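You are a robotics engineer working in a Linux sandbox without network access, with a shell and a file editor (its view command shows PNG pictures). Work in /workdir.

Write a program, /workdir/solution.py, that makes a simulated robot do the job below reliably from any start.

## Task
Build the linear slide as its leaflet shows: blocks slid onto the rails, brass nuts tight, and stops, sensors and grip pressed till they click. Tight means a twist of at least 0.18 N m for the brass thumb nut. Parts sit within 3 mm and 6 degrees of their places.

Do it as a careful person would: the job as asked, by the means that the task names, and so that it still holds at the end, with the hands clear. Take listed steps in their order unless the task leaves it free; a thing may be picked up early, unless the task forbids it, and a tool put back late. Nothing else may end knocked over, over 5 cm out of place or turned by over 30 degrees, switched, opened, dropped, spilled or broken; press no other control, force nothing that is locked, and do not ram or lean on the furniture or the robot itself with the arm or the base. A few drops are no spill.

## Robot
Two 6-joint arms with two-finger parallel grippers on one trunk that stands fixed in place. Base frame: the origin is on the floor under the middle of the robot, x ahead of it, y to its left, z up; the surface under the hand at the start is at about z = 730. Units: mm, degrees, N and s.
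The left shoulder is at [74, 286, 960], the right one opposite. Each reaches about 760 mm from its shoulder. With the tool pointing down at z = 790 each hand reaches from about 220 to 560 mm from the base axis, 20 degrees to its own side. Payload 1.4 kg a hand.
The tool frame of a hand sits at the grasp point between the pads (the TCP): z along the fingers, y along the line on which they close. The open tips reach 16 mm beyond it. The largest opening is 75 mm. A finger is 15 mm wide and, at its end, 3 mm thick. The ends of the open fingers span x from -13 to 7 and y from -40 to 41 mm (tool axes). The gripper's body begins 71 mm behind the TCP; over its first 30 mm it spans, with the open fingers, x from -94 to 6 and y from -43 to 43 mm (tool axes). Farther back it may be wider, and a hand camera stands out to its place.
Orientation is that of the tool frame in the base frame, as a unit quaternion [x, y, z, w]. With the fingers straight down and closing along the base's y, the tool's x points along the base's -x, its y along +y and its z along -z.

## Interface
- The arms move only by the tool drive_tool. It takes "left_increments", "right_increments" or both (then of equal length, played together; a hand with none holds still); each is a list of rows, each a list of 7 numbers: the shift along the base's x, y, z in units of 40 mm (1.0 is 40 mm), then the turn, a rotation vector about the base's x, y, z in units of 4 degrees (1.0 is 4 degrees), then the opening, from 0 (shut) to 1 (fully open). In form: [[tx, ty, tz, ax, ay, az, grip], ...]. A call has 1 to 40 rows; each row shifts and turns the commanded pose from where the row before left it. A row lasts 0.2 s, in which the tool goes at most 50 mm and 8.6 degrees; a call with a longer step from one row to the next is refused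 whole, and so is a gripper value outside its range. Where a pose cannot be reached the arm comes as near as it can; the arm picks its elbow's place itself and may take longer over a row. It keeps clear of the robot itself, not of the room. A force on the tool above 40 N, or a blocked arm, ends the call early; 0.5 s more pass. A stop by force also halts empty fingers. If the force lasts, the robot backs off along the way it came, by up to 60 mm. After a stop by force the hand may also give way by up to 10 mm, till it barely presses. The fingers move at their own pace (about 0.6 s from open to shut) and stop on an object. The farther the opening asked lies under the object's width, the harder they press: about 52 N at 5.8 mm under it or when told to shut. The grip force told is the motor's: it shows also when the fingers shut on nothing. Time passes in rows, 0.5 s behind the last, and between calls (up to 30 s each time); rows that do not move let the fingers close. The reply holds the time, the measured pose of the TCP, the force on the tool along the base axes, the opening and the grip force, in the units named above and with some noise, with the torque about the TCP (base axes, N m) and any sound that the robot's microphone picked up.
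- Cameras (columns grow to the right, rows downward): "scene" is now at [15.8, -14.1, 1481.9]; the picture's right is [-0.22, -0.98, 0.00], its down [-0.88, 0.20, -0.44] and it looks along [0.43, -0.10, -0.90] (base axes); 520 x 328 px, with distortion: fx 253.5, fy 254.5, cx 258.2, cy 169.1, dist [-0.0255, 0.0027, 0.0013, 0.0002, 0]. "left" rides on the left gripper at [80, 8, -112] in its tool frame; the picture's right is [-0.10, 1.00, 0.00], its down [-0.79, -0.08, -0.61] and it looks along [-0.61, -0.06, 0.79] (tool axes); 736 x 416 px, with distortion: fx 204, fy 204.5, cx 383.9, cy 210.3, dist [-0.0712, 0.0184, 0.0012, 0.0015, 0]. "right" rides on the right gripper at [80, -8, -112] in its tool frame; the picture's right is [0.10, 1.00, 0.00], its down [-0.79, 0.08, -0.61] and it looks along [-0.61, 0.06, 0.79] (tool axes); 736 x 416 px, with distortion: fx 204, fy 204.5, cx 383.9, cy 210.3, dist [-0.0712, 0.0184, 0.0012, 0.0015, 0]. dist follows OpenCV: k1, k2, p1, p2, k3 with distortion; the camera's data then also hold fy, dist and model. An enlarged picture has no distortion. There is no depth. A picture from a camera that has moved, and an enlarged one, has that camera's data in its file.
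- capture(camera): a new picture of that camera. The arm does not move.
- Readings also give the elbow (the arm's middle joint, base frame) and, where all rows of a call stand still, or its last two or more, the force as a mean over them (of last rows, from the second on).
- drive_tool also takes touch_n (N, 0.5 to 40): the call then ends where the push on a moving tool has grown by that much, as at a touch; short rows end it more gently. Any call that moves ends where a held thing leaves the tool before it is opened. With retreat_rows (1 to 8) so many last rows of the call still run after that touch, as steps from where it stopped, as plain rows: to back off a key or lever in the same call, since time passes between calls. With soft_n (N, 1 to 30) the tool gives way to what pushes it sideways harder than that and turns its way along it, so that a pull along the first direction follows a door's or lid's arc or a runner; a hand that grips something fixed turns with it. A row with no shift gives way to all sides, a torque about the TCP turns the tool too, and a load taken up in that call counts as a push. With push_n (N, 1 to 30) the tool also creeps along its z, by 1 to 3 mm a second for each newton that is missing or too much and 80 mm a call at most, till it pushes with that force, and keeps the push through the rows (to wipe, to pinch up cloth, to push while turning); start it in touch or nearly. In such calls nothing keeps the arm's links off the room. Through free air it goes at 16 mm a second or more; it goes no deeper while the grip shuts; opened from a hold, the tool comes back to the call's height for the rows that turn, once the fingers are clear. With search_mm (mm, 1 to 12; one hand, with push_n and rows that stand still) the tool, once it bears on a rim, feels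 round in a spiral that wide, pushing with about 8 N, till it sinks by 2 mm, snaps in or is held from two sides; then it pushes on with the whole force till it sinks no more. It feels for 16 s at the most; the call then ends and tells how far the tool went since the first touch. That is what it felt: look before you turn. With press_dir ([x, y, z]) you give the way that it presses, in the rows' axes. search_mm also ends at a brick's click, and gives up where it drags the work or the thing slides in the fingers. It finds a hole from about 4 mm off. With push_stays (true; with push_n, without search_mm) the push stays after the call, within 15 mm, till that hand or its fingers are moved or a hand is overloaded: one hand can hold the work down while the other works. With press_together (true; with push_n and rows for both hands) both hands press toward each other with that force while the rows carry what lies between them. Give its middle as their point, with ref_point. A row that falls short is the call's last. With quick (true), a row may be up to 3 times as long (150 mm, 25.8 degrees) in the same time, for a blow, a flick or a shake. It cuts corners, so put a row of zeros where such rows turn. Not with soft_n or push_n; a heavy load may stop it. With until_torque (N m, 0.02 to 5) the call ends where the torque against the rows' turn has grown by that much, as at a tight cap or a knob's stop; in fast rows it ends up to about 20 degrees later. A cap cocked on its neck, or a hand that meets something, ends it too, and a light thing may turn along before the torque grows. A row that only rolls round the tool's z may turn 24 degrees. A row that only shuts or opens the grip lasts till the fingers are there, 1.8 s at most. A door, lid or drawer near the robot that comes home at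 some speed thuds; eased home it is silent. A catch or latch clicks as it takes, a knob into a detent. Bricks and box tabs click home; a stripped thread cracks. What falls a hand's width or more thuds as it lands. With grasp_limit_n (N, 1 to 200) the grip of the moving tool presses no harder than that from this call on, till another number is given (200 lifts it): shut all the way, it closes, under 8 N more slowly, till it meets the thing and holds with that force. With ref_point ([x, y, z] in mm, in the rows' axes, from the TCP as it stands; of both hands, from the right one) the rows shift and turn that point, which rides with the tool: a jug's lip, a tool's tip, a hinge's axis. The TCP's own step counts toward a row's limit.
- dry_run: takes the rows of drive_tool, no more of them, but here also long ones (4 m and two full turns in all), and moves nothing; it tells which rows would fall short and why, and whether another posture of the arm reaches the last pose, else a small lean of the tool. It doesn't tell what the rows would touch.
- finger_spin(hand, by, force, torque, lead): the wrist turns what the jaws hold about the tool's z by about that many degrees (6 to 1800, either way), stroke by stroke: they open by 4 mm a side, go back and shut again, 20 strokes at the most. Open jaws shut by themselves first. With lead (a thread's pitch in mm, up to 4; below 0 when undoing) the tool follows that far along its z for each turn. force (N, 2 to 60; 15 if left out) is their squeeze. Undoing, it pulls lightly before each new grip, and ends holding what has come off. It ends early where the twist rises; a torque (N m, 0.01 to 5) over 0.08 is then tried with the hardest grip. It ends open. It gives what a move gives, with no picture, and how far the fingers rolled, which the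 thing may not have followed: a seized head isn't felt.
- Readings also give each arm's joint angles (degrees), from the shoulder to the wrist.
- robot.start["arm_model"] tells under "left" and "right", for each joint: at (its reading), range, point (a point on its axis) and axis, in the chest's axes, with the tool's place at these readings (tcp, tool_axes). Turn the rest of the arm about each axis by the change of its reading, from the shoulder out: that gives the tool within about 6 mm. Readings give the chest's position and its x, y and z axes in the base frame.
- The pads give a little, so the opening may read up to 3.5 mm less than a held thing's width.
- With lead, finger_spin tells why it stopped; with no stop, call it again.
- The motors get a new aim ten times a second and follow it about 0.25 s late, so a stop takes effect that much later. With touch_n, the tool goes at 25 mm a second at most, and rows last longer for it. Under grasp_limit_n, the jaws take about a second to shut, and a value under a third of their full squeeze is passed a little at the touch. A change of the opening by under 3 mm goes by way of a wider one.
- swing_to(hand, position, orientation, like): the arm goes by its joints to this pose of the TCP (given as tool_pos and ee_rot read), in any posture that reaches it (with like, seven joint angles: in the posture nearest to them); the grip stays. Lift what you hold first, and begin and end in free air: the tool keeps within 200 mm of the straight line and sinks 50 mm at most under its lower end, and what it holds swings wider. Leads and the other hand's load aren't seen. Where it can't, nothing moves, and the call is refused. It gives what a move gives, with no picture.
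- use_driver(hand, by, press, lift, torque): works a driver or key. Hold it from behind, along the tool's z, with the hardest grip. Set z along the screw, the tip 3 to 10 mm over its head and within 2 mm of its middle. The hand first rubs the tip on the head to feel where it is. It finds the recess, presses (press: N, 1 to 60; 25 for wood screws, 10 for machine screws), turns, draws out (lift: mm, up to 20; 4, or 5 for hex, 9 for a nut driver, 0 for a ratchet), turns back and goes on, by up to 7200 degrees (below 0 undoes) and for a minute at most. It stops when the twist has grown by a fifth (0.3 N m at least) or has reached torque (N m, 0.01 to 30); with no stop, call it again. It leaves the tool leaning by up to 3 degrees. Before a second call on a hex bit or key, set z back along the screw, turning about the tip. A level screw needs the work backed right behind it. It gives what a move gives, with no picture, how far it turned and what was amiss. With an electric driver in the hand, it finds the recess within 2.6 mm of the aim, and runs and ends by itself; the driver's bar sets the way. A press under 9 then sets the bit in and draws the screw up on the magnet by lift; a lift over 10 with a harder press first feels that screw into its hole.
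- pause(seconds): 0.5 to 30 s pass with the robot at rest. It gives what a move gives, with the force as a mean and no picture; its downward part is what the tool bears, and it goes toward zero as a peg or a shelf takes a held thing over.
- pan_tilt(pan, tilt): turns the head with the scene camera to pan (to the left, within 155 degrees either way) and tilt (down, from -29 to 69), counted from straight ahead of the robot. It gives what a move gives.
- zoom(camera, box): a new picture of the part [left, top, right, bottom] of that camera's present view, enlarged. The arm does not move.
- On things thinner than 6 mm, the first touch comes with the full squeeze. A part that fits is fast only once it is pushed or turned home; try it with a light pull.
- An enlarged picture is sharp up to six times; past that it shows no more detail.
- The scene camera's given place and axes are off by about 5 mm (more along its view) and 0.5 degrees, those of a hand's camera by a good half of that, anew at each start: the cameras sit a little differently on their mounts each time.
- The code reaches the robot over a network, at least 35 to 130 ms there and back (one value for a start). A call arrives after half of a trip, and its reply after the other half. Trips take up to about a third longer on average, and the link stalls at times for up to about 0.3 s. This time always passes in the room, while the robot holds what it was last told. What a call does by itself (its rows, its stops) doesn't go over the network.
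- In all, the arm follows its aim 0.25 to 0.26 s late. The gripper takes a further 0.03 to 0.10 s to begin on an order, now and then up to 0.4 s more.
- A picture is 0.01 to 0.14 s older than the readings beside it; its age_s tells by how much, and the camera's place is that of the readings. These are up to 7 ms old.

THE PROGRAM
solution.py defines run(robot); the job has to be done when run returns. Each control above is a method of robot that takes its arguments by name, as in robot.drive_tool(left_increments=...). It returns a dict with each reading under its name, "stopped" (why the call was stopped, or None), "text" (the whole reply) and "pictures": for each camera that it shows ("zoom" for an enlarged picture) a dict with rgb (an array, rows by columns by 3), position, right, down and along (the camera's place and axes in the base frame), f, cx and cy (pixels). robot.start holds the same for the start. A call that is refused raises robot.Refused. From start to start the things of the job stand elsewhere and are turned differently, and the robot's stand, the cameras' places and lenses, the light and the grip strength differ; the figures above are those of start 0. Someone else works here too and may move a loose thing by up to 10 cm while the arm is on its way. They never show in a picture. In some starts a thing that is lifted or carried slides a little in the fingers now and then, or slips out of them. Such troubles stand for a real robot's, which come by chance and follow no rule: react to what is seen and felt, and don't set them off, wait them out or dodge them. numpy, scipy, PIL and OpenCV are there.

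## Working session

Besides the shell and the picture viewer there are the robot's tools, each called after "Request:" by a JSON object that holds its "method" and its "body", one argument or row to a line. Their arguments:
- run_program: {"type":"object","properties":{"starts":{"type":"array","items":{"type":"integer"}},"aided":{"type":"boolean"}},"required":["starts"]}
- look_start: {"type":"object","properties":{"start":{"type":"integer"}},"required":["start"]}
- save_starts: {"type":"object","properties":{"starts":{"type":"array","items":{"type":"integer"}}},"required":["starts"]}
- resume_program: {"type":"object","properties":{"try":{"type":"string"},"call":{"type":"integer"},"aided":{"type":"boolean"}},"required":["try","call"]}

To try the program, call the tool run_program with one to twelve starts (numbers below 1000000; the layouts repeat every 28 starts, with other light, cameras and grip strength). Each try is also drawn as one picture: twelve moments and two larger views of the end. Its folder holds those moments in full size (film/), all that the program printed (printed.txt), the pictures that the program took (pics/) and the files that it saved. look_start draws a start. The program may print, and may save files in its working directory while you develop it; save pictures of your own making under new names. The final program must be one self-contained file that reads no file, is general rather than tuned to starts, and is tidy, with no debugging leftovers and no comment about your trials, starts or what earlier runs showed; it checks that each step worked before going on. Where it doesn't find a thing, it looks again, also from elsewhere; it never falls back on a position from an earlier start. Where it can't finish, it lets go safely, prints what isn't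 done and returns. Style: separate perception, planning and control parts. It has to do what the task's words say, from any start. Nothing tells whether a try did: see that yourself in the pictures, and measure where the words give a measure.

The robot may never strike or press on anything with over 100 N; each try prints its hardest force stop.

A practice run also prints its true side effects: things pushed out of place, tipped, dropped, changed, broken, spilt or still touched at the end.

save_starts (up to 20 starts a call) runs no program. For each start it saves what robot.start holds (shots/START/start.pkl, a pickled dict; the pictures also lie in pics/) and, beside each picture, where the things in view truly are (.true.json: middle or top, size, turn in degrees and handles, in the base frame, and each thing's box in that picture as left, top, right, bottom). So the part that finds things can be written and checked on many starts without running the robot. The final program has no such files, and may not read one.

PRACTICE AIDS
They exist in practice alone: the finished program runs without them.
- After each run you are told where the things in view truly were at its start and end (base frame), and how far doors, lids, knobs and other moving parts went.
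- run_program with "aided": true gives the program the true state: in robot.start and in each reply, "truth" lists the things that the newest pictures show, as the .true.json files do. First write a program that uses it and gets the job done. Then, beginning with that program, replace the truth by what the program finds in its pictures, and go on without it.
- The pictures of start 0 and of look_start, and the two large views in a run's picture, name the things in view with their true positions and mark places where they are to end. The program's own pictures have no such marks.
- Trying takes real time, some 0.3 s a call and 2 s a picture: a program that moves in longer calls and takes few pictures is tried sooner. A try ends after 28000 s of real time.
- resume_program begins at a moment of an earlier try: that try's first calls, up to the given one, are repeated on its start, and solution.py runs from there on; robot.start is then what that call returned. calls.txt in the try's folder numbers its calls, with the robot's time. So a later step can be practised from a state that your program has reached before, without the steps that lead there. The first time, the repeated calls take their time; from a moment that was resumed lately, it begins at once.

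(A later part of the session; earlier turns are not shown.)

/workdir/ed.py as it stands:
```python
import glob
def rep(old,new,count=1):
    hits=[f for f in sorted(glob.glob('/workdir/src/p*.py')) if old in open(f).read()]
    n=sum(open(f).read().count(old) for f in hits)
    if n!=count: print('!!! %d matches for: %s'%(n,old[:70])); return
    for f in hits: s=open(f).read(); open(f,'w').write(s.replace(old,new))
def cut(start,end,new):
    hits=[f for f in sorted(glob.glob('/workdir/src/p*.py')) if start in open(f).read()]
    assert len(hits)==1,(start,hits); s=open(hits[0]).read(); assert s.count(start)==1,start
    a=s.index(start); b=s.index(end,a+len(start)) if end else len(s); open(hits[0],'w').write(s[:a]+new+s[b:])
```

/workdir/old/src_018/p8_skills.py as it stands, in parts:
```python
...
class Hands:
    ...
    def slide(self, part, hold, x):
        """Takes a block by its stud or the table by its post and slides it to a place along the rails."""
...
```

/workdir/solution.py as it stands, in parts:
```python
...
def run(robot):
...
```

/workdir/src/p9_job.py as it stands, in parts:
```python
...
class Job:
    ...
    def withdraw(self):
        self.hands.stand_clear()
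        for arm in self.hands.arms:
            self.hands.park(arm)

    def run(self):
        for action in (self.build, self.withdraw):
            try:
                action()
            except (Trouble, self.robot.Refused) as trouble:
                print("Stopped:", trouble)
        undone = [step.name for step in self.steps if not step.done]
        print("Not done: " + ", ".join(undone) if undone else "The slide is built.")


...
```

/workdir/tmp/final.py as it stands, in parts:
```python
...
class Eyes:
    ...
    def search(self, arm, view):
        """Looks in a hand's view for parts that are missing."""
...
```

```bash
cd /workdir && cat src/p5_arm.py
```

```text
# ---------------------------------------------------------------------------------------------------
# Control: one soft arm
# ---------------------------------------------------------------------------------------------------

class Trouble(Exception):
    """A step did not go as planned."""


class Stopped(Trouble):
    """The robot has ended a move by itself."""


class Lost(Trouble):
    """A part is not where it should be."""

    def __init__(self, part, how):
        super().__init__(f"the {part.kind.name} {how}")
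        self.part = part


def required(result, task):
    if not result:
        raise Trouble(f"could not {task}")
    return result


class Calibration:
    """A Kalman filter that learns from pictures where the tool truly is for given joint readings."""

    OFFSET, BACKLASH, SAG, TOOL, BASE = np.s_[0:6], np.s_[6:12], np.s_[12:15], np.s_[15:21], np.s_[21:27]
    PLAY, DRIFT, PASSING = np.s_[27:33], np.s_[33:36], np.s_[27:36]
    SPREAD = np.r_[np.r_[1.2, 1.6, 2, 3, 2.5, 3, [0.07] * 6, 0.6, 0.6, 0.8] * DEG, [0.8] * 3, [0.4 * DEG] * 3,
                   6, 6, 1.5, np.r_[0.15, 0.15, 0.6, 0.12, 0.05, 0.05, 0.15, 0.15, 0.15] * DEG, [0.6] * 3]

    def __init__(self, kinematics):
        self.kinematics = kinematics
        self.state, self.cov = np.zeros(36), np.diag(self.SPREAD ** 2)
        self.state[self.BACKLASH] = -np.array([0.18, 0.06, 0.02, 0.08, 0.05, 0.06]) * DEG
        self.side = np.zeros(6)

    def _loads(self, q):
        T, points, axes = self.kinematics.chain(q)
        return np.cross(axes[1:4], apply(T, (-44, 0, -100)) - points[1:4])[:, 2] / (-450, -280, -140)

    def _bent(self, q):
        x = self.state
        bent = q + x[self.OFFSET] + x[self.BACKLASH] * self.side + x[self.PLAY]
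        bent[1:4] += x[self.SAG] * self._loads(q)
        return bent

    def pose(self, q):
        x = self.state
        T = self.kinematics.forward(self._bent(q)) @ nudged(np.eye(4), x[self.TOOL])
        return shifted(nudged(np.eye(4), x[self.BASE]) @ T, x[self.DRIFT])

    def jacobian(self, q, at=(0, 0, 0)):
        return self.kinematics.jacobian(self._bent(q), at)

    def unplaced(self, T):
        """Poses as the bare kinematics have them, without the errors at their two ends."""
        x = self.state
        return inv(nudged(np.eye(4), x[self.BASE])) @ shifted(T, -x[self.DRIFT]) @ inv(nudged(np.eye(4), x[self.TOOL]))

    def rough_joints(self, T):
        q = self.kinematics.inverse(self.unplaced(T))[0] - self.state[self.OFFSET]
        q[..., 1:4] -= self.state[self.SAG] * self._loads(q.reshape(-1, 6).mean(0))
        return q

    def joints(self, T):
        """The readings at which the tool truly has a pose."""
        q = self.rough_joints(T)
        return q + self.kinematics.inverse(self.unplaced(T))[0] - self._bent(q)

    def moved(self, by):
        self.side = np.clip(self.side + by / (0.2 * DEG), -1, 1)
        kept = np.ones(36)
        kept[self.PASSING] = 0.98 * math.exp(-norm(by) / (20 * DEG))
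        self.state = self.state * kept
        self.cov = self.cov * np.outer(kept, kept) + np.diag((1 - kept ** 2) * self.SPREAD ** 2)

    def rates(self, q, point):
        """The twist about a point that each state gives to the tool."""
        T = self.pose(q)
        J = self.jacobian(q, apply(inv(T), point))

        def lever(origin):
            return np.block([[np.eye(3), np.cross(np.eye(3), point - origin).T], [np.zeros((3, 3)), np.eye(3)]])

        return np.hstack([J, J * self.side, J[:, 1:4] * self._loads(q), lever(T[:3, 3]) @ np.kron(np.eye(2), T[:3, :3]),
                          lever(np.zeros(3)), J, np.eye(6)[:, :3]])

    def learn(self, rates, expected, twist, left):
        """Takes in a measured twist whose covariance has shrunk from expected to left."""
        gain = self.cov @ rates.T @ np.linalg.inv(expected)
        self.state = self.state + gain @ twist
        self.cov = self.cov - gain @ (expected - left) @ gain.T
        self.cov = (self.cov + self.cov.T) / 2


class Arm:
    """Moves an arm joint by joint. A joint stays put until its aim leads it by enough to overcome its friction."""

    STIFFNESS = np.array([80, 80, 80, 10, 10, 10]) * 1000.0
    LEAST_STEP = np.array([0.1, 0.12, 0.15, 0.03, 0.04, 0.1]) * DEG
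    LEADS = np.array([[-0.45, -1.9, -1.05, -0.95, -0.75, -0.85], [0.45, 1.35, 1.05, 0.95, 0.75, 0.85]]) * DEG

    def __init__(self, robot, hand, ears):
        self.robot, self.hand, self.ears, self.side = robot, hand, ears, 1 if hand == "left" else -1
        self.kinematics = Kinematics(hand)
        self.calibration = Calibration(self.kinematics)
        self.leads = self.LEADS.copy()
        self.opening = self.width = robot.start[hand + "_gripper_width"]
        self.q = self._joints_in(robot.start)
        self.command = self.kinematics.forward(self.q)
        self.lens = View(robot.start["pictures"][hand])
        self.mount = inv(self.command) @ self.lens.told
        self.held = self.in_hand = self.taken_from = None
        self.aim, self.readings = self.q, robot.start[hand + "_joint angles"]
        self.astray = False

    @property
    def pose(self):
        return self.calibration.pose(self.q)

    def _joints_in(self, reply):
        """The joint readings, made finer by the reading of the tool's pose."""
        q = self.kinematics.from_readings(reply[self.hand + "_joint angles"])
        read = pose(reply[self.hand + "_tool_pos"], quat_matrix(reply[self.hand + "_ee_rot"]))
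        weights = 1 / np.r_[[0.1] * 3, [0.05 * DEG] * 3, [0.03 * DEG] * 6]
        rates = np.vstack([self.kinematics.jacobian(q), np.eye(6)]) * weights[:, None]
        misses = np.r_[twist_between(self.kinematics.forward(q), read), np.zeros(6)] * weights
        return q + np.linalg.lstsq(rates, misses, rcond=None)[0]

    def arrive(self, q):
        self.calibration.moved(q - self.q)
        self.q = q
        self.carry_along()

    def carry_along(self):
        if self.held is not None:
            self.held.pose = self.pose @ self.in_hand

    def bracing(self, q, force=(0, 0, 0)):
        """How far the aims must lead for the pinch to give a force and to bear its load."""
        torques = self.kinematics.jacobian(q, PINCH)[:3].T @ force
        if self.held is not None:
            middle = apply(self.in_hand, self.held.kind.middle)
            torques = torques + self.kinematics.jacobian(q, middle)[2] * self.held.kind.weight
        return torques / self.STIFFNESS

    def lead(self, ways):
        """The lead for joints that go up (1), go down (-1) or rest (0)."""
        return self.leads.mean(0) + np.asarray(ways) * (self.leads[1] - self.leads[0]) / 2

    def resting_aim(self):
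        return self.q + self.lead(0) + self.bracing(self.q)

    def _take_in(self, reply):
        self.arrive(self._joints_in(reply))
        self.width, self.readings = reply[self.hand + "_gripper_width"], reply[self.hand + "_joint angles"]
        self.ears.listen(reply)
        self.astray = bool(reply["stopped"]) or any(cue in reply["text"] for cue in ("out of reach", "the measured"))

    def aim_anew(self):
        """Sets the robot's aim afresh to where the arm rests; any stop or shortfall leaves that aim unknown."""
        aim = self.resting_aim()
        command = self.kinematics.forward(aim)
        try:
            self._take_in(self.robot.swing_to(hand=self.hand, position=command[:3, 3].tolist(),
                                              orientation=quaternion(command).tolist(), like=list(self.readings)))
        except self.robot.Refused:
            note("RESYNC refused", self.astray)  # dev
            if not self.astray:
                return
            aim, command = self.q, self.kinematics.forward(self.q)
        note("RESYNC", not self.astray, (self.resting_aim() - aim) / DEG, level=int(not self.astray and norm(self.resting_aim() - aim) < 0.3 * DEG))  # dev
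        self.aim, self.command = aim, command

    def play(self, aims, openings=None, **options):
        """Sends joint aims, one to a row, as rows of tool increments."""
        rows = []
        for aim, self.opening in zip(aims, np.broadcast_to(self.opening if openings is None else openings, len(aims))):
            goal = self.kinematics.forward(aim)
            step = twist_between(self.command, goal)
            count = math.ceil(max(norm(step[:3]) / 49, norm(step[3:]) / (8.5 * DEG), 1))
            row = np.r_[step[:3] / 40 / count, step[3:] / (4 * DEG) / count, min(self.opening / FULL_OPENING, 1)]
            rows += [row.tolist()] * count
            self.aim, self.command = aim, goal
        for first in range(0, len(rows), 40):
            was_astray, was_wide, lost = self.astray, self.width, None
            try:
                reply = self.robot.drive_tool(**{self.hand + "_increments": rows[first:first + 40]}, **options)
            except self.robot.Refused as refusal:
                self.astray = True
                self.aim_anew()
                raise Stopped(str(refusal)) from refusal
            self._take_in(reply)
            stop = reply["stopped"] or (self.astray and f"the {self.hand} arm fell short")
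            if self.held is not None and (self.width < 1.5 or "left the tool" in (stop or "")):
                lost, self.held = self.held, None
            elif self.held is not None and self.width < was_wide - 4:
                self.in_hand = inv(self.pose) @ raised(self.held.pose, -20 * (self.width < 8))
                stop = f"the {self.held.kind.name} has slid in the fingers"
            self.astray |= was_astray
            if self.astray:
                self.aim_anew()
            if lost is not None:
                raise Lost(lost, "slipped out of the fingers")
            if stop:
                raise Stopped(stop)

    def timed(self, path, pace):
        """Points of a joint path, at most pace mm apart and closer near its ends."""
        poses = [self.kinematics.forward(q) for q in path]
        steps = np.array([twist_between(a, b) for a, b in zip(poses, poses[1:])])
        lengths = np.maximum(np.linalg.norm(steps[:, :3], axis=1) / pace,
                             np.linalg.norm(steps[:, 3:], axis=1) / (min(pace / 2, 8) * DEG))
        marks = np.r_[0, np.cumsum(lengths + 1e-9)]
        shares = [0.6, 0.2] if marks[-1] < 0.8 else [0.45] + [1.0] * math.ceil(marks[-1] - 1.2) + [0.55, 0.2]
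        at = np.cumsum(shares) / sum(shares) * marks[-1]
        return np.column_stack([np.interp(at, marks, column) for column in np.transpose(path)])

    def follow(self, path, pace=12.0, opening=None, free=True, force=(0, 0, 0), tries=3):
        """Goes along a joint path, and in free air learns from where it ends how much lead each joint needs."""
        start = self.q
        path = np.vstack([start, path])
        idle = np.abs(path - start).max(0) < self.LEAST_STEP
        path[:, idle] = start[idle]
        ways, run, aims, last = np.zeros(6), np.zeros(6), [], start
        for q in self.timed(path, pace):
            step, last = q - last, q
            ways = np.where(np.abs(step) > np.where(ways == 0, 0, 0.03 * DEG), np.sign(step), ways)
            run = np.where(run * ways < 0, 0, run) + step
            aims.append(q + self.lead(ways) + self.bracing(q, force))
        self.arrive(last - run)
        try:
            self.play(aims + aims[-1:], opening)
        except Stopped as stop:
            # At full stretch the lead alone can be taken for a blocked arm.
            note("STOPPED", stop, (last - self.q) / DEG)  # dev
            if "blocked" not in str(stop) or tries == 1:
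                raise
            rest = path[np.linalg.norm(path[:-1] - self.q, axis=1).argmin() + 1:]
            if apart(self.kinematics.forward(last), self.kinematics.forward(self.q)) > 6:
                self.follow(rest, pace, opening, False, force, tries - 1)
            return
        note("follow", self.hand[0], "run", run / DEG, "miss", (last - self.q) / DEG, "lead", self.lead(ways) / DEG, "q", self.q / DEG, pace, free, self.held and self.held.kind.name, level=1)  # dev
        if free:
            miss = np.clip(last - self.q, -0.8 * DEG, 0.8 * DEG)
            for row, way in enumerate(SIGNS):
                self.leads[row] += np.where(ways == way, 0.25, 0.08 * np.abs(ways)) * miss * (1 if pace < 20 else 0.5)
            self.leads = np.clip(self.leads, self.LEADS - 0.6 * DEG, self.LEADS + 0.6 * DEG)

    def trim(self, step, loaded=False):
        """A small step of some joints. One that has stuck gets more lead; if loaded, the others keep up their push."""
        rest = self.aim if loaded else self.resting_aim()
        fresh = self.q + self.lead(np.sign(step)) + self.bracing(self.q)
        kept = np.where(step > 0, np.maximum(fresh, self.aim), np.minimum(fresh, self.aim))
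        aim, goal = np.where(np.abs(step) < self.LEAST_STEP, rest, kept + step), self.q + step
        with contextlib.suppress(Stopped):
            self.play([aim - step / 4, aim, aim])
        note("trim", self.hand[0], step / DEG, (goal - self.q) / DEG, (kept - fresh) / DEG, level=1)  # dev

    def trunk_gaps(self, tools, opening):
        """How far poses are from those that the controller refuses as too near the trunk. It goes by its readings."""
        read = np.array([self.kinematics.forward(q) for q in self.calibration.rough_joints(tools)])
        return TRUNK.gaps(read, guard_balls(round(opening)))

    def skirting(self, T, astride=False):
        """A pose over the mat, moved ahead as far as it takes to pass the trunk; astride a part, never towards it."""
        margin = min(0.6 * (apply(T, TIP)[2] - MAT_Z - 12), 18)
        way = np.eye(3)[0] - astride * T[0, 1] * T[:3, 1]
        for _ in range(4 if T[0, 3] < 350 else 0):
            T = shifted(T, way * max(margin - self.trunk_gaps(T[None], self.width)[0], 0))
        return T

    def line(self, goal, start=None):
        """The joint path along a straight line."""
        start = self.pose if start is None else start
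        count = int(max(apart(start, goal) / 8, norm(twist_between(start, goal)[3:]) / (5 * DEG))) + 1
        return [self.calibration.joints(self.skirting(between(start, goal, (i + 1) / count))) for i in range(count)]

    def glide(self, goal, **manner):
        self.follow(self.line(goal), **manner)

    def shove(self, start, shift):
        """Goes slowly from a pose by a shift, in stages, and gives up when the hand lags as if against a jam."""
        count = math.ceil(norm(shift) / 30)
        for stage in range(count):
            goal = shifted(start, shift * (stage + 1) / count)
            self.follow(self.line(goal), pace=8.0, free=False)
            note(" shove", twist_between(self.pose @ pose(TIP), goal @ pose(TIP))[:3])  # dev
            if apart(self.pose, goal) > 15:
                self.play([self.resting_aim()] * 2)
                break

    def wrist_step(self, miss, at, along, yaw_matters):
        """The wrist's turn that removes a miss of a tool point, as far as it lies across a direction."""
        across = np.eye(3) - np.outer(along, along)
        weights = np.zeros((6, 6))
        weights[:3, :3] = across / 0.15
        weights[3:, 3:] = np.diag([1 / 1.5, 1 / 1.5, 1 / (0.15 if yaw_matters else 1.0)]) / DEG
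        J = self.calibration.jacobian(self.q, at)
        return np.r_[0, 0, 0, np.linalg.lstsq(weights @ J[:, 3:], weights @ miss, rcond=None)[0]]

    def sinking_way(self, at):
        """The direction in which a tool point sinks when only the shoulder turns."""
        return unit(self.calibration.jacobian(self.q, at)[:3, 1])

    def shoulder_step(self, depth):
        """The turn of the shoulder alone that lowers the pinch by a depth."""
        return np.eye(6)[1] * -depth / self.calibration.jacobian(self.q, PINCH)[2, 1]

    def dip(self, depth):
        """Lowers the tool along the sinking way, on which no other joint can jerk it aside."""
        self.follow([self.q + self.shoulder_step(depth)], pace=4.0, free=False)

    def press(self, force, wiggle=0.0):
        """Builds up a downward force, holds it while the wrist may wiggle, and takes it off again."""
        rest = self.resting_aim()
        full = self.q + self.lead((0, 1, 0, 0, 0, 0)) + self.bracing(self.q, -UP * force)
        ramp = [rest + share * (full - rest) for share in np.linspace(0, 1, int(force / 5) + 3)[1:]]
        angles = np.arange(0, 720 if wiggle else 0, 60) * DEG
        swirl = [full + np.r_[0, 0, 0, math.cos(angle), math.sin(angle), 0] * wiggle for angle in angles]
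        with contextlib.suppress(Stopped):
            self.play(ramp + swirl + [full] * 2)
        note("  force", force, self.robot.last[self.hand + "_contact_force"], (full - self.q) / DEG, apply(self.pose, PINCH))  # dev
        self.play([(full + self.resting_aim()) / 2, self.resting_aim()])

    def rock(self, force, turn):
        """Twists what the fingers hold to and fro about the upright while they give a force, and ends at a turn."""
        rest = self.resting_aim() + self.bracing(self.q, force)
        way = self.kinematics.jacobian(self.q)[5] * self.STIFFNESS[5] / self.STIFFNESS * np.sign(turn)
        with contextlib.suppress(Stopped):
            self.play([rest + way * angle * DEG for angle in (-3, -3, 3, 3, min(abs(turn) / DEG, 2))])

    def twist(self):
        """The clockwise twist in N m that the hand gives about the upright, from the lag of its roll less friction."""
        lag = self.q[5] + self.LEADS[0, 5] - self.aim[5]
        return lag * self.STIFFNESS[5] / 1000 * -self.pose[2, 2]

    def set_fingers(self, opening, **options):
        self.play([self.resting_aim()] * 3, [self.opening, opening, opening], **options)

    def settle(self, goal, across, height, free=True):
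        """Brings the pinch to a goal, first with the whole arm and then with the wrist, which moves more finely."""
        goal = self.skirting(goal)
        for _ in range(5):
            miss = twist_between(self.pose @ pose(PINCH), goal @ pose(PINCH))
            if abs(miss[2]) > height or norm(miss[:2]) > 6 or norm(miss[3:]) > 4 * DEG:
                self.glide(goal, free=free)
            elif norm(miss[:2]) > across or abs(miss[5]) > 1.5 * DEG:
                self.trim(self.wrist_step(miss, PINCH, UP, True), loaded=not free)
            else:
                break
        note(" settle", twist_between(self.pose @ pose(PINCH), goal @ pose(PINCH))[:3], _)  # dev
        required(apart(self.pose, goal) < 9, f"bring the {self.hand} hand to its place")
```

```bash
cd /workdir && cat src/p6_eyes.py build.py devrun.py sol_dev.py
```

```text
# ---------------------------------------------------------------------------------------------------
# Perception: looking, listening and keeping the world up to date
# ---------------------------------------------------------------------------------------------------

def zoom_box(lens, centre, zoom):
    half = np.array([lens.width, lens.height]) / zoom / 2
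    centre = np.clip(centre, half, (lens.width, lens.height) - half)
    return [int(v) for v in (*(centre - half), *(centre + half))]


class Ears:
    """Counts the catches that have clicked home and have not popped open again."""

    def __init__(self):
        self.clicks = self.before = 0

    def listen(self, reply):
        sounds = reply["text"].partition("heard:")[2].partition("\n")[0]
        self.clicks += sounds.count("snap") + sounds.count("click") - sounds.count("pop")
        sounds and note("HEARD", sounds)  # dev

    def await_click(self):
        self.before = self.clicks

    @property
    def clicked(self):
        return self.clicks > self.before


class Eyes:
    def __init__(self, robot, world, ears):
        self.robot, self.world, self.ears = robot, world, ears

    def _picture(self, camera, box_=None):
        reply = self.robot.capture(camera=camera) if box_ is None else self.robot.zoom(camera=camera, box=box_)
        self.ears.listen(reply)
        return View(reply["pictures"][camera if box_ is None else "zoom"])

    def overview(self, pan=0.0, tilt=58.0, zoom=3.8):
        """A sharp view of the whole mat from the head, or None if there is no mat in sight."""
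        world = self.world
        self.robot.pan_tilt(pan=pan, tilt=tilt)
        wide = self._picture("scene")
        if world.bed is None:
            world.outline = mat_outline(wide)
        if world.outline is None:
            return None
        pixels = wide.project(world.rim())
        size, margin = np.array([wide.width, wide.height]), 5 + 0.3 * max(map(world.verge, PART_KINDS))
        low, high = np.maximum(pixels.min(0) - (margin, 0), 0), np.minimum(pixels.max(0) + (margin, 4), size)
        half = size / zoom / 2
        centres = [np.linspace(a + h, b - h, max(math.ceil((b - a - 5) / (2 * h - 5)), 1))
                   for a, b, h in zip(low, high, half)]
        tiles = [self._picture("scene", zoom_box(wide, centre, zoom)) for centre in itertools.product(*centres)]
        return stitch(wide, tiles, np.r_[low, high], zoom)

    def survey(self, pan=0.0, tilt=58.0):
        """Finds the loose parts anew from the head. Those that the robot hides are taken to be where they were."""
        world, view = self.world, self.overview(pan, tilt)
        if view is None or (world.bed is None and not read_layout(view, world)):
            return
        fixed = [world.bed, *world.fitted()]
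        fit = locate(view, fixed[:1], fixed[1:], world.bed.middle, slack(6, (0.4, 0.4, 1)))
        if fit.good():
            view.pose = inv(fit.motion) @ view.pose
        hidden = [part for part in world.loose() if part.middle[0] < 235]
        world.parts, world.stale = world.fitted(), False
        world.holder = next(iter(Finder(view, world, world.things(world.holder)).find({HOLDER: 1})), world.holder)
        world.parts += Finder(view, world, world.things()).find({kind: world.missing(kind) for kind in PART_KINDS})
        for part in hidden:
            if world.missing(part.kind) and all(norm(p.middle - part.middle) > 20 for p in world.loose(part.kind)):
                world.parts.append(part)
        self._read_bar(view)
        dump("survey", view, world)  # dev

    def _read_bar(self, view):
        for bar in self.world.loose(BAR):
            if view.inside(view.project(bar.middle)) and bar_reads_forward(view, bar.pose) < 0:
                bar.pose = bar.pose @ pose(R=rot_z(math.pi))

    def look(self, arm, at=None, span=None):
        """A view from a hand: the whole picture, or one that is span mm high at a point."""
        box_ = None
        if at is not None:
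            lens = arm.lens
            lens.pose = arm.pose @ arm.mount
            box_ = zoom_box(lens, lens.project(at), np.clip(lens.height / (span * lens.scale_at(at)), 1.3, 5))
        view = self._picture(arm.hand, box_)
        view.pose = arm.pose @ arm.mount
        return view

    def _around(self, arm, things):
        return [Body(gripper_shape(round(arm.width)), arm.pose, 1.5), TRUNK, *self.world.things(*things)]

    def find_fingers(self, arm):
        """Learns where the camera sits on the hand from how it sees the open fingers."""
        view = self.look(arm, apply(arm.pose, (0, 0, 0)), 75)
        fingers = Body(gripper_shape(round(arm.width, 1)), arm.pose)
        fit = locate(view, [fingers], [], arm.pose[:3, 3], slack((2.5, 2.5, 5), 0.2, view.pose))
        note("fingers", arm.hand, fit.support, fit.count, arm.pose[:3, :3].T @ fit.twist[:3])  # dev
        if fit.good(0.7):
            arm.mount = inv(arm.pose) @ inv(fit.motion) @ view.pose
        return fit.good(0.85)

    def observe(self, arm, view, things, own=FIXED, doubt=FIXED, least=0.6):
        """Fits things to a hand's view. The misfit is shared out between the arm, their own slack and a doubt."""
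        about = np.mean([thing.middle for thing in things], 0)
        rates = arm.calibration.rates(arm.q, about)
        depth = np.r_[about - view.pose[:3, 3], 0, 0, 0] * 0.15 / max(thing.kind.size for thing in things)
        expected = rates @ arm.calibration.cov @ rates.T + own + doubt + np.outer(depth, depth)
        fit = locate(view, things, self._around(arm, things), about, expected)
        note("  see", things[0].kind.name, len(things), "%.2f %d" % (fit.support, fit.count), fit.twist[:3], fit.twist[3:] / DEG, "chi %.0f" % (fit.twist @ np.linalg.solve(expected, fit.twist)))  # dev
        dump("see", view, [Thing(t.kind, fit.motion @ t.pose) for t in things], self._around(arm, things)[1:], arm.pose, arm.width)  # dev
        if not fit.good(least) or fit.twist @ np.linalg.solve(expected, fit.twist) > 80:
            return False
        arm.calibration.learn(rates, expected, -fit.twist, fit.cov)
        arm.carry_along()
        view.pose = arm.pose @ arm.mount
        if own is not FIXED:
            twist = own @ np.linalg.solve(expected, fit.twist)
            for thing in things:
                thing.pose = motion_about(about, twist) @ thing.pose
        return True

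    def screened(self, arm, part):
        """Whether the trunk hides much of a part from a hand's camera."""
        return TRUNK.shape.hides((arm.pose @ arm.mount)[:3, 3], apply(part.pose, part.shape.corners), 3).mean() > 0.3

    def _rethink(self, arm, view, part):
        """Tries the other ways in which a part can lie; tells whether one of them fits the view better."""
        world, around = self.world, self._around(arm, [part])
        seen = None
        if part.kind is RAIL:
            seen = rolled_over(view, world, part, around)
        elif len(part.kind.rests) > 1:
            seen = Finder(view, world, world.things(part), around[:1]).other_way_up(part)
        if seen is not None:
            part.pose = seen
        return seen is not None

    def spot(self, arm, part):
        """Takes a close look at a loose part; False if it is not where it was thought to be."""
        view = self.look(arm, part.middle, 70 + part.kind.size / 2)
        if self._rethink(arm, view, part):
            raise Trouble(f"the {part.kind.name} lies otherwise than it seemed")
        flat, leaning = slack((3, 3, 0.15), (0.1, 0.1, 4 * bool(part.kind.folds))), slack((3, 3, 1.5), (3, 3, 8))
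        tries = [(flat, 0.7), (leaning, 0.66)]
        off = twist_between(settled(part, self.world), part.pose)
        if norm(off[3:]) > 1.5 * DEG or off[2] > 3 or abs(part.pose[2, 2]) < 0.99:
            del tries[0]
        if part.kind.size > 100 and self.world.touched(part, 8):
            tries = [(own, 0.85) for own, _ in tries] + [(slack(5, 8), 0.66)]
        if any(self.observe(arm, view, [part], own, least=least) for own, least in tries):
            return True
        self.world.misses.append(part.middle)
        return False

    def see_slide(self, arm, view):
        """Takes bearings from the bed and what is fixed on it, and then sees where the carriage stands."""
        world = self.world
        carriage = world.carriage()
        fixed = [world.bed] + [part for part in world.fitted() if part not in carriage]
        seen = self.observe(arm, view, fixed, doubt=slack(0.1, 0.03), least=0.55)
        for table in world.fitted(TABLE):
            near, far = (slack((play, 0.3, 0.02), (0.01, 0.01, 1), world.bed.pose) for play in (3, 12))
            seen |= (self.observe(arm, view, world.with_rider(table), near, least=0.7)
                     or self.observe(arm, view, carriage, far, least=0.6))
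            for block in world.fitted(BLOCK):
                stud = np.sign(apply(inv(table.pose), block.middle)) * (BLOCK_X, RAIL_Y, 0)
                world.run_along(block, apply(inv(world.bed.pose) @ table.pose, stud)[0])
        return seen

    def see_runners(self, arm, view):
        """As see_slide, and also sees where each block stands whose stud is bare."""
        world, seen = self.world, self.see_slide(arm, view)
        bed, play = world.bed.pose, 0.8 if world.fitted(TABLE) else 3
        for block in world.fitted(BLOCK):
            bare = seen and len(world.with_rider(block)) == 1
            at = self.measure(arm, view, block, slack((play, 0.3, 0.05), 0.1, bed), 4) if bare else None
            if at is not None:
                world.run_along(block, *apply(inv(bed), at[:3, 3])[:2])
        return seen

    def height_of(self, arm, part):
        """How far a part stands above the place on the slide where it should be; None if it is not there."""
        for span in (90 + part.kind.size * 0.6, 260):
            view = self.look(arm, part.middle, span)
            self.see_slide(arm, view)
            play = 1.5 if part.kind in (TABLE, GRIP) else 0.4
            seen = self.measure(arm, view, part, slack((play, play, 2), (1, 1, play * bool(part.kind.folds))))
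            if seen is not None:
                note(" seated", part.kind.name, twist_between(part.pose, seen)[:3] @ rot_z(heading_of(arm.pose)), tilt_of(seen) / DEG)  # dev
                part.pose = shifted(part.pose, twist_between(part.pose, seen)[:3] * (play > 1, play > 1, 0))
                return seen[2, 3] - part.pose[2, 3]
        return None

    def turn_left(self, arm, nut):
        """How far a nut has still to be turned, from the gap under it."""
        view = self.look(arm, nut.middle, 110)
        self.see_slide(arm, view)
        seen = self.measure(arm, view, nut, slack((0.7, 0.4, 1.5), (0.3, 0.3, 0), self.world.bed.pose))
        if seen is None:
            raise Lost(nut, "is not on its stud")
        gap = seen[2, 3] - self.world.ground(nut.middle)
        nut.pose = pose(seen[:3, 3] + max(-gap, 0) * UP, nut.pose[:3, :3])
        note(" gap %.2f" % gap)  # dev
        return gap / PITCH * 2 * math.pi

    def nuts_off(self, arm):
        """How far along the bed each nut, and so each block, stands from its place; a row for each rail."""
        world = self.world
        table, nuts = world.fitted(TABLE)[0], world.fitted(NUT)
        view = self.look(arm, table.middle, 190)
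        self.see_slide(arm, view)
        for nut in nuts:
            seen = self.measure(arm, view, nut, slack((0.8, 0.4, 0.2), (0.1, 0.1, 0), world.bed.pose))
            nut.pose = nut.pose if seen is None else shifted(nut.pose, (seen - nut.pose)[:3, 3] * (1, 1, 0))
        places = apply(inv(world.bed.pose), [nut.middle for nut in nuts])
        offs = np.sort(places[np.argsort(places[:, 1]), 0].reshape(2, 2)) - (-BLOCK_X, BLOCK_X)
        note(" square", offs.ravel(), world.along(table), wrap(yaw_of(inv(world.bed.pose) @ table.pose), math.pi) / DEG)  # dev
        return offs

    def see_holder(self, arm, view):
        holder, cov = self.world.holder, slack((3, 3, 0.15), (0.1, 0.1, 1))
        if not (self.observe(arm, view, [holder], cov) or self.observe(arm, self.look(arm), [holder], cov)):
            self.world.stale = True
            raise Trouble("the holder is not where it was seen")
        view.pose = arm.pose @ arm.mount
        return True

    def measure(self, arm, view, part, cov, likely=math.inf):
        """The pose of a part in a view whose own pose is known, or None. An unlikely shift needs more edges."""
        fit = locate(view, [part], self._around(arm, [part]), part.middle, cov)
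        note("  measure", part.kind.name, "%.2f %d" % (fit.support, fit.count), fit.twist[:3], fit.twist[3:] / DEG)  # dev
        dump("measure", view, [Thing(part.kind, fit.motion @ part.pose)], self._around(arm, [part])[1:], arm.pose, arm.width)  # dev
        return fit.motion @ part.pose if fit.good(0.6, 15 if norm(fit.twist[:3]) < likely else 50) else None

    def orient(self, arm):
        """The first look from a hand, whose pose may be some degrees off."""
        view, world = self.look(arm), self.world
        things = world.things(world.leaflet)
        about = world.bed.middle
        rates = arm.calibration.rates(arm.q, about)
        expected = rates @ arm.calibration.cov @ rates.T
        fits = []
        for roll in (0, -3, 3, -6, 6):
            first = motion_about(view.pose[:3, 3], np.r_[0, 0, 0, view.pose[:3, 2] * roll * DEG])
            fit = locate(view, [thing.moved(first) for thing in things], self._around(arm, things), about, expected)
            fits.append((fit.support, twist_between(pose(about), fit.motion @ first @ pose(about))))
            if fit.support > 0.75:
                break
        support, twist = max(fits, key=lambda pair: pair[0])
        note("orient", arm.hand, [round(f[0], 2) for f in fits], twist[:3], twist[3:] / DEG)  # dev
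        if support < 0.5:
            return False
        arm.calibration.learn(rates, expected, -twist, expected * 0.03)
        view.pose = arm.pose @ arm.mount
        return self.observe(arm, view, things, doubt=slack(2, 0.3), least=0.5)

    def see_held(self, arm, view, loose=1.0):
        """Measures how the held part sits in the fingers."""
        part = arm.held
        about = apply(arm.pose, PINCH)
        cov = slack(np.array([1.5, 0.5, 1.5]) * loose, np.array([0.7, 3, 1.0]) * loose, arm.pose)
        spin = np.r_[0, 0, 0, part.pose[:3, 2]]
        if part.kind.folds == 0:
            cov = cov - 0.99 * np.outer(cov @ spin, cov @ spin) / (spin @ cov @ spin)
        elif part.kind is TABLE or arm.width < 8:
            cov = cov + np.outer(spin, spin) * (3 * DEG) ** 2
        fit = locate_part(view, part, self._around(arm, [part]), about, cov)
        note("  held", part.kind.name, "%.2f %d" % (fit.support, fit.count), fit.twist[:3] @ arm.pose[:3, :3], fit.twist[3:] @ arm.pose[:3, :3] / DEG)  # dev
        dump("held", view, [Thing(part.kind, fit.motion @ part.pose)], self._around(arm, [part])[1:], arm.pose, arm.width)  # dev
        if fit.good(0.62, 15):
            part.pose = fit.motion @ part.pose
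            arm.in_hand = inv(arm.pose) @ part.pose
            return True
        return loose < 3 and self.see_held(arm, view, 3.5)

    def search(self, arm, view):
        """Looks in a hand's view for parts that are missing."""
        world = self.world
        finder = Finder(view, world, world.things(), self._around(arm, [])[:1])
        found = finder.find({kind: world.missing(kind) for kind in PART_KINDS})
        found = [part for part in found
                 if all(norm((twin.middle - part.middle)[:2]) > 14 for twin in world.loose(part.kind))]
        world.parts += found
        for part in found:
            if part.kind is BAR:
                self._read_bar(view)
            elif part.score < 0.85:
                self._rethink(arm, view, part)
        note("search", arm.hand, [brief(t) for t in found])  # dev
import glob,sys
out=''.join(l for f in sorted(glob.glob('/workdir/src/p*.py')) for l in open(f) if not l.rstrip().endswith('# dev'))
p=sys.argv[1] if len(sys.argv)>1 else '/workdir/tmp/final.py'
open(p,'w').write(out); compile(out,p,'exec')
print(p,len(out.splitlines()),'lines; too long:',[i+1 for i,l in enumerate(out.splitlines()) if len(l)>120])
"""dev wrapper: logs to a file, numbers the calls, saves states and views"""
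import dev,pickle,time,traceback,os,io
import numpy as np
from PIL import Image
class Tap:
    def __init__(s,robot,n0=0): s._r=robot; s.start=robot.start; s.Refused=robot.Refused; s.n=n0; s.t=0; s.last=None; s.drop=None
    def __getattr__(s,name):
        f=getattr(s._r,name)
        def g(**k):
            if s.n>2900: raise RuntimeError('too many calls')
            cutoff=None
            if s.drop and name=='drive_tool':
                key=next(x for x in k if x.endswith('increments')); rows=k[key]; i=min(int(s.drop[0]*len(rows)),len(rows)-3)
                k[key]=rows[:i]+[r[:6]+[(s.drop[1]+4)/75] for r in rows[i:i+3]]+[[0]*7]*3; s.drop=None; cutoff='the held thing left the tool'; dev.note('DROP',i,len(rows))
            s.n+=1; r=f(**k)
            if cutoff: r['stopped']=cutoff
            s.t=r.get('time',s.t); s.last=r
            if 'truth' in r and r['truth']: s.truth=r['truth']
            if name not in('zoom','capture','dry_run'):
                extra=[l for l in r['text'].split('\n') if l and not l.startswith(('left_','right_','time','chest','head','truth'))]
                if extra: dev.note('   >',' / '.join(extra)[:300],level=2)
            return r
        return g
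def fmt(a): return ' '.join('%.2f'%x if isinstance(x,float) else str(x) for x in a)
def statics():
    d={}
    for k in (dev.ROBOT,dev.BED,dev.HOLDER,*dev.PART_KINDS):
        d['k'+k.name]=k; d['s'+k.name]=k.shape
        for i,h in enumerate(k.holds): d['h%s%d'%(k.name,i)]=h
    return d
def put(obj,path):
    ids={id(v):k for k,v in statics().items()}
    class P(pickle.Pickler):
        def persistent_id(s,o): return 'robot' if isinstance(o,Tap) else ids.get(id(o))
    with open(path,'wb') as f: P(f).dump(obj)
def get(path,robot=None):
    d=statics(); d['robot']=robot
    class U(pickle.Unpickler):
        def persistent_load(s,k): return d[k]
    return U(open(path,'rb')).load()
def go(robot,main,n0=0):
    tap=Tap(robot,n0); log=open('log.txt','w'); t0=time.time(); os.makedirs('v',exist_ok=True)
    fails=[]
    def note(*a,level=0):
        if a[0]=='TROUBLE' and ('could not find' in str(a[1]) or 'no way' in str(a[1])): fails.append(1)
        if len(fails)>3: fails.clear(); raise RuntimeError('hopeless')
        log.write('%d|%d %.0f %s\n'%(level,tap.n,tap.t,fmt(a))); log.flush()
    def dump(tag,*a):
        if tag=='state': put(a[0],'v/state%04d.pkl'%tap.n); return
        view=a[0]; keep=view._slopes,view.rgb; view._slopes={}
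        if tag=='survey': Image.fromarray(view.rgb).save('v/survey%04d.png'%tap.n)
        view.rgb=None
        put(a,'v/%04d_%s.pkl'%(tap.n,tag)); view._slopes,view.rgb=keep
    dev.note,dev.dump=note,dump
    try: main(tap)
    except Exception: s=traceback.format_exc(); note(s); print(s[-700:])
    print('calls',tap.n,'sim %.0f real %.0f'%(tap.t,time.time()-t0))
import sys; sys.path.insert(0,'/workdir')
import dev,devrun,os,random,json
def again(p,r):
    job=devrun.get(p,r)
    for a,b in zip(job.steps,dev.leaflet()):
        for s,t in zip(a.sites,b.sites): s.place,s.depth=t.place,t.depth
    if os.path.exists('/workdir/tmp/hook.py'):
        g={}; exec(open('/workdir/tmp/hook.py').read(),g); return g['hook'](job)
    job.run()
def drill(robot,odds):
    """practice only: opens the fingers in mid-carry, to exercise the recovery"""
    rng=random.Random(str(robot.start['left_tool_pos'])+str(robot.start['pictures']['scene']['f'])); pick=dev.Hands.pick; last=[None]
    def p(s,leg):
        pick(s,leg)
        if last[0] is None and rng.random()<odds.get(leg.part.kind.name,0): leg.arm.robot.drop=(rng.uniform(0.1,0.85),leg.arm.width); last[0]=1
        elif leg.role=='site': last[0]=None
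    dev.Hands.pick=p
def run(robot):
    f='/workdir/tmp/resume.txt'
    if os.path.exists('/workdir/tmp/fast'):
        dev.Hands.run_down=dev.Hands.slacken=dev.Hands.tighten=lambda s,nut:None
    if os.path.exists('/workdir/tmp/drill'): drill(robot,json.load(open('/workdir/tmp/drill')))
    if robot.start['time']>0 and os.path.exists(f):
        p=open(f).read().strip(); devrun.go(robot,lambda r:again(p,r),int(p[-8:-4]))
    else: devrun.go(robot,dev.run)
```

```bash
cd /workdir && cat > lint.py <<'E'
import ast,sys,collections,re
src=open(sys.argv[1] if len(sys.argv)>1 else 'tmp/final.py').read(); tree=ast.parse(src)
loads=collections.Counter(); attrs=collections.Counter(); stores=collections.Counter()
for n in ast.walk(tree):
    if isinstance(n,ast.Name) and isinstance(n.ctx,ast.Load): loads[n.id]+=1
    if isinstance(n,ast.Attribute): (attrs if isinstance(n.ctx,ast.Load) else stores)[n.attr]+=1
import builtins
top=set(dir(builtins))
for n in tree.body:
    names=[n.name] if isinstance(n,(ast.FunctionDef,ast.ClassDef)) else [a.asname or a.name for a in n.names] if isinstance(n,(ast.Import,ast.ImportFrom)) else [x.id for t in getattr(n,'targets',[]) for x in ast.walk(t) if isinstance(x,ast.Name)]
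    for x in names:
        top.add(x)
        if not loads[x]: print('unused top',x)
    if isinstance(n,ast.ClassDef):
        for m in n.body:
            if isinstance(m,ast.FunctionDef) and not attrs[m.name] and not m.name.startswith('__'): print('unused method',n.name,m.name)
for a in stores:
    if not attrs[a]: print('unused attr',a)
def funcs():
    for n in tree.body:
        if isinstance(n,ast.FunctionDef): yield n
        if isinstance(n,ast.ClassDef): yield from (m for m in n.body if isinstance(m,ast.FunctionDef))
for f in funcs():
    L={x.id for x in ast.walk(f) if isinstance(x,ast.Name) and isinstance(x.ctx,ast.Load)}
    S={x.id for x in ast.walk(f) if isinstance(x,ast.Name) and isinstance(x.ctx,ast.Store)}|{x.arg for x in ast.walk(f) if isinstance(x,ast.arg)}|{x.name for x in ast.walk(f) if isinstance(x,(ast.FunctionDef,ast.ExceptHandler)) and x is not f and x.name}
    for x in S-L-{'_','self'}: print('unused local',f.name,x)
    for x in L-S-top: print('undefined',f.name,x)
    if f.end_lineno-f.lineno>45: print('long',f.name,f.end_lineno-f.lineno)
for i,l in enumerate(src.splitlines()):
    if re.search(r'\b(open|note|dump|brief|print|truth|pickle)\(',l) or re.search(r'(?i)\b(trial|debug|todo|start \d)',l): print(i+1,l)
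E
python build.py && python lint.py; for r in 048_start83 048_start85 048_start76; do echo == $r; grep -E "TROUBLE" runs/$r/log.txt; done; cat runs/04[78]*/log.txt | grep TROUBLE | cut -d' ' -f4- | sort | uniq -c | sort -rn
```

```text
/workdir/tmp/final.py 3071 lines; too long: []
unused local __init__ mask
unused local _blank_out mask
unused local trim goal
3065                 print("Stopped:", trouble)
3067         print("Not done: " + ", ".join(undone) if undone else "The slide is built.")
== 048_start83
0|72 108 TROUBLE the rail did not go where it was pushed
0|223 315 TROUBLE the block is not where it was seen
== 048_start85
0|73 105 TROUBLE the rail did not go where it was pushed
0|738 991 TROUBLE the yellow sensor lies otherwise than it seemed
== 048_start76
0|465 596 TROUBLE the stop does not go in
      7 the stop lies otherwise than it seemed
      5 the rail lies otherwise than it seemed
      4 the rail is not where it was seen
      3 the stop is not where it was seen
      3 the rail did not go where it was pushed
      3 the block is not where it was seen
      3 found no way to bring the yellow sensor to its place
      3 could not find a stop
      2 the rail slipped out of the fingers
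      2 the block lies otherwise than it seemed
      2  note("TROUBLE", trouble)  # dev
      1 the yellow sensor lies otherwise than it seemed
      1 the table is not where it was seen
      1 the stop does not go in
      1 the stop did not go where it was pushed
      1 the rail does not go home
      1 the nut is not where it was seen
      1 the block has slid in the fingers
      1 the block does not run onto its rail
      1 the block did not go where it was pushed
```

```bash
cd /workdir && ./L 048_start83 45 100 | cut -c1-190; echo; ./L 048_start85 50 90 | cut -c1-190
```

```text
46 69 see bed 1 0.89 390 [0.04 0.4 -0.2] [0.0 -0.0 0.0] chi 1
46 69 held rail 1.00 188 [-0.01 -0.0 -0.1] [0.0 0.1 0.0]
46 69 offer [-2.92 3.05 -8.7] [0.3 0.3 0.1] across 1.51
47 71 offer [-5.91 2.93 -9.4] [0.2 1.0 0.0] across 2.06
48 72 offer [-5.28 2.95 -7.8] [0.2 0.7 0.0] across 2.24
49 73 offer [-4.42 2.17 -8.1] [0.0 0.6 0.1] across 0.97
50 74 offer [-2.57 1.56 -8.2] [-0.0 0.2 -0.0] across 1.08
51 76 offer [-4.84 2.44 -8.2] [0.1 0.7 -0.0] across 1.42
52 77 offer [-4.17 2.35 -8.2] [0.1 0.5 -0.0] across 0.82
53 77 see bed 1 0.90 388 [-0.14 -0.3 0.2] [-0.0 0.0 0.0] chi 1
53 77 held rail 0.99 189 [0.02 0.0 -0.] [0.0 0.0 0.0]
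53 77 offer [-4.31 1.96 -7.9] [0.0 0.5 0.0] across 0.85
56 82 sunk [0.61 -0.15 1.2] 0
57 82 see bed 1 0.91 358 [0.05 -0.2 -0.1] [-0.0 0.0 -0.0] chi 0
57 82 held rail 0.98 182 [0.16 0.0 -0.2] [0.0 -0.0 -0.]
57 82 in [0.56 0.3 1.73] [0.5 0.6 -0.0]
60 86 see bed 1 0.91 370 [-0.07 -0.1 -0.3] [-0.0 0.0 -0.0] chi 0
60 86 measure rail 1.00 226 [0.53 0.2 1.0] [0.0 0.5 -0.0]
60 86 seated rail [-0.23 0.47 1.0] 0.53
60 86 SITE rail [0. -36. 14.]
60 86 RAKE rail(200,98,737|84,0|0.98) [34.82 -3.51 0.]
64 98 see rail 1 1.00 246 [-0.8 -2.38 0.6] [-0.1 0.0 0.1] chi 1
65 100 settle [-1.12 -1.14 0.4] 1
66 100 see rail 1 0.99 146 [-0.31 -0.2 -0.0] [0.0 0.0 0.1] chi 0
67 101 settle [0.7 -1.29 -0.91] 1
68 103 shove [7.22 -1.62 -3.4]
69 105 shove [9.14 -3.49 -5.5]
69 105 pushed [2.98 1.61 -0.0] tip z 15.51
72 108 see rail 1 0.33 280 [1.36 2.3 0.0] [0.0 -0.0 0.9] chi 1
72 108 see rail 1 0.34 281 [1.21 1.4 0.1] [1.3 0.2 1.2] chi 1
72 108 TROUBLE the rail did not go where it was pushed
74 110 search left ['rail(216,95,737|85,0|0.97)']
74 110 SITE rail [0. -36. 14.]
74 110 LEG rail(216,95,737|85,0|0.97) left site cost 7.6 hold [-20. 0. 11.] y head -95 -90 lean 25 25 [369.29 125.62 744.]
78 118 see rail 1 1.00 237 [0.32 0.3 0.4] [-0. -0.0 -0.0] chi 0
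80 122 settle [-0.99 0.84 0.7] 2
81 122 see rail 1 0.99 223 [0.17 -0.6 0.0] [-0.1 -0.0 -0.0] chi 1
83 124 settle [-0.61 0.35 -0.0] 2
84 124 see rail 1 1.00 235 [0.11 -0.2 -0.1] [-0.0 0.0 0.0] chi 0
84 124 settle [-0.51 0.13 -0.2] 0
85 126 closed 15.70 16
89 131 see bed 2 0.93 544 [0.16 -0.7 -0.8] [-0.0 0.3 0.0] chi 4
89 131 held rail 1.00 212 [0.11 0.0 -0.0] [0.0 0.0 0.0]
91 133 see bed 2 0.94 529 [-0.43 0.1 -0.3] [0.0 0.1 0.0] chi 2
91 133 held rail 1.00 204 [0.02 -0.0 -0.1] [0.0 -0.0 0.0]
91 133 offer [-3.63 1.77 -7.9] [0.2 0.3 0.2] across 0.78
92 134 offer [-6.4 2.69 -8.5] [0.41 0.8 -0.0] across 1.98
93 136 offer [-4.46 2.03 -8.2] [0.2 0.4 0.0] across 0.37
95 139 sunk [-1.1 -0.19 0.99] 0
96 139 see bed 2 0.92 540 [-0.46 -0.6 -0.3] [0.0 0.0 -0.1] chi 2
96 139 held rail 1.00 203 [-0.05 0.0 0.0] [0.0 -0.0 0.0]
96 139 in [-0.65 0.28 1.2] [0.3 1.4 0.0]
99 142 see bed 2 0.94 534 [-0.19 -0. -0.7] [0.0 0.1 -0.0] chi 2
99 142 measure rail 1.00 228 [-0.5 0.38 0.7] [0.0 -0.0 0.0]
99 142 seated rail [-0.38 -0.49 0.7] 0.08
99 142 SITE block [-28.2 36. 16.]
99 142 LEG block(493,-93,741|113,0|0.95) left site cost 2.2 hold [0. 0. 14.] y head -67 -90 lean 30 30 [441.3 259.62 744.]

52 72 sunk [0.46 -0.49 3.7] 0
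53 73 force 6 [0.4, -0.4, 5.4] [0.01 1.85 0.1 -0.1 -0.1 -0.0] [440.7 25.3 753.9]
54 74 sunk [0.09 -0.52 1.1] 2
55 74 see bed 1 0.92 354 [0.15 -0.4 0.5] [-0.0 -0.0 -0.0] chi 1
55 74 held rail 1.00 181 [0.06 -0.0 -0.0] [0.0 -0.7 0.0]
55 74 in [-0.1 -0.13 0.64] [-0.0 0.8 0.0]
58 77 see bed 1 0.95 368 [0.04 -0.2 -0.4] [-0.0 -0. -0.0] chi 0
58 77 measure rail 1.00 228 [-0.11 0.0 1.] [-0.0 0.0 0.1]
58 77 seated rail [-0.03 -0.11 1.] 0.07
58 77 SITE rail [0. -36. 14.]
58 77 RAKE rail(179,198,737|87,0|0.95) [54.93 -2.75 0.]
62 92 see rail 1 0.97 120 [-1.13 -0.0 -1.0] [-0.1 -0.3 0.1] chi 1
64 95 settle [0.61 -0.15 2.0] 2
65 95 see rail 1 0.98 107 [0.69 -0.4 -0.1] [-0.1 -0.1 0.1] chi 0
68 98 settle [1.17 -0.3 -1.1] 3
69 100 shove [6.14 -0.04 -4.5]
70 102 shove [9.46 -0.75 -7.7]
70 102 pushed [7.96 -0.9 0.01] tip z 17.72
73 105 see rail 1 0.38 161 [1.89 -5.2 0.2] [-0.1 -0.1 -2.8] chi 3
73 105 see rail 1 0.36 161 [2.24 -3.1 0.1] [1.7 -0.2 -3.7] chi 2
73 105 TROUBLE the rail did not go where it was pushed
75 107 search left []
87 121 SITE rail [0. -36. 14.]
87 121 LEG rail(206,196,736|69,0|0.99) left site cost 4.3 hold [40. 0. 11.] y head 69 -90 lean 0 0 [368.82 24.48 744.]
```

```bash
cd /workdir && cat > tmp/e.py <<'E'
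from ed import *
rep("""        aim, goal = np.where(np.abs(step) < self.LEAST_STEP, rest, kept + step), self.q + step
""","""        aim = np.where(np.abs(step) < self.LEAST_STEP, rest, kept + step)
        goal = self.q + step  # dev
""")
rep("""    def run(self):
        for action in (self.build, self.withdraw):
            try:
                action()
            except (Trouble, self.robot.Refused) as trouble:
""","""    def run(self):
        \"\"\"Builds the slide. Whatever ends the work, the hands put down what they hold and withdraw.\"\"\"
        for action in (self.build, self.withdraw):
            try:
                action()
            except Exception as trouble:
""")
E
./P tmp/e.py && python build.py solution.py && python lint.py solution.py; cat dev.py
```

```text
solution.py 3072 lines; too long: []
unused local __init__ mask
unused local _blank_out mask
3066                 print("Stopped:", trouble)
3068         print("Not done: " + ", ".join(undone) if undone else "The slide is built.")
import json,pickle,sys,glob,os,time
from PIL import Image
for f in sorted(glob.glob('/workdir/src/p*.py')): exec(compile(open(f).read(),f,'exec'))
np.set_printoptions(precision=2,suppress=True,linewidth=170)
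def load_pic(png):
    d=json.load(open(png[:-4]+'.json')); d['rgb']=np.array(Image.open(png).convert('RGB')); return d
def save(im,name='m'): Image.fromarray(im).save(f'/workdir/tmp/{name}.png')
def overlay(v,bodies,others=(),k=1,im=None,col=(255,0,255),sp=4):
    if im is None: im=cv2.resize(v.rgb,None,fx=k,fy=k,interpolation=cv2.INTER_CUBIC)
    p,t,w=edge_samples(v,bodies,others,sp)
    for x,y in (v.project(p)+.5)*k-.5: cv2.circle(im,(int(round(x)),int(round(y))),0 if k==1 else 1,col,-1)
    return im
def brief(t): return '%s(%d,%d,%d|%d,%d|%.2f)'%(t.kind.name[:6],*t.middle,round(yaw_of(t.pose)/DEG),round(tilt_of(t.pose)/DEG),t.score)
def note(*a,level=0): print(*a)
def dump(*a): pass
World.misses=[];World.stale=False
World.sought=set()
```

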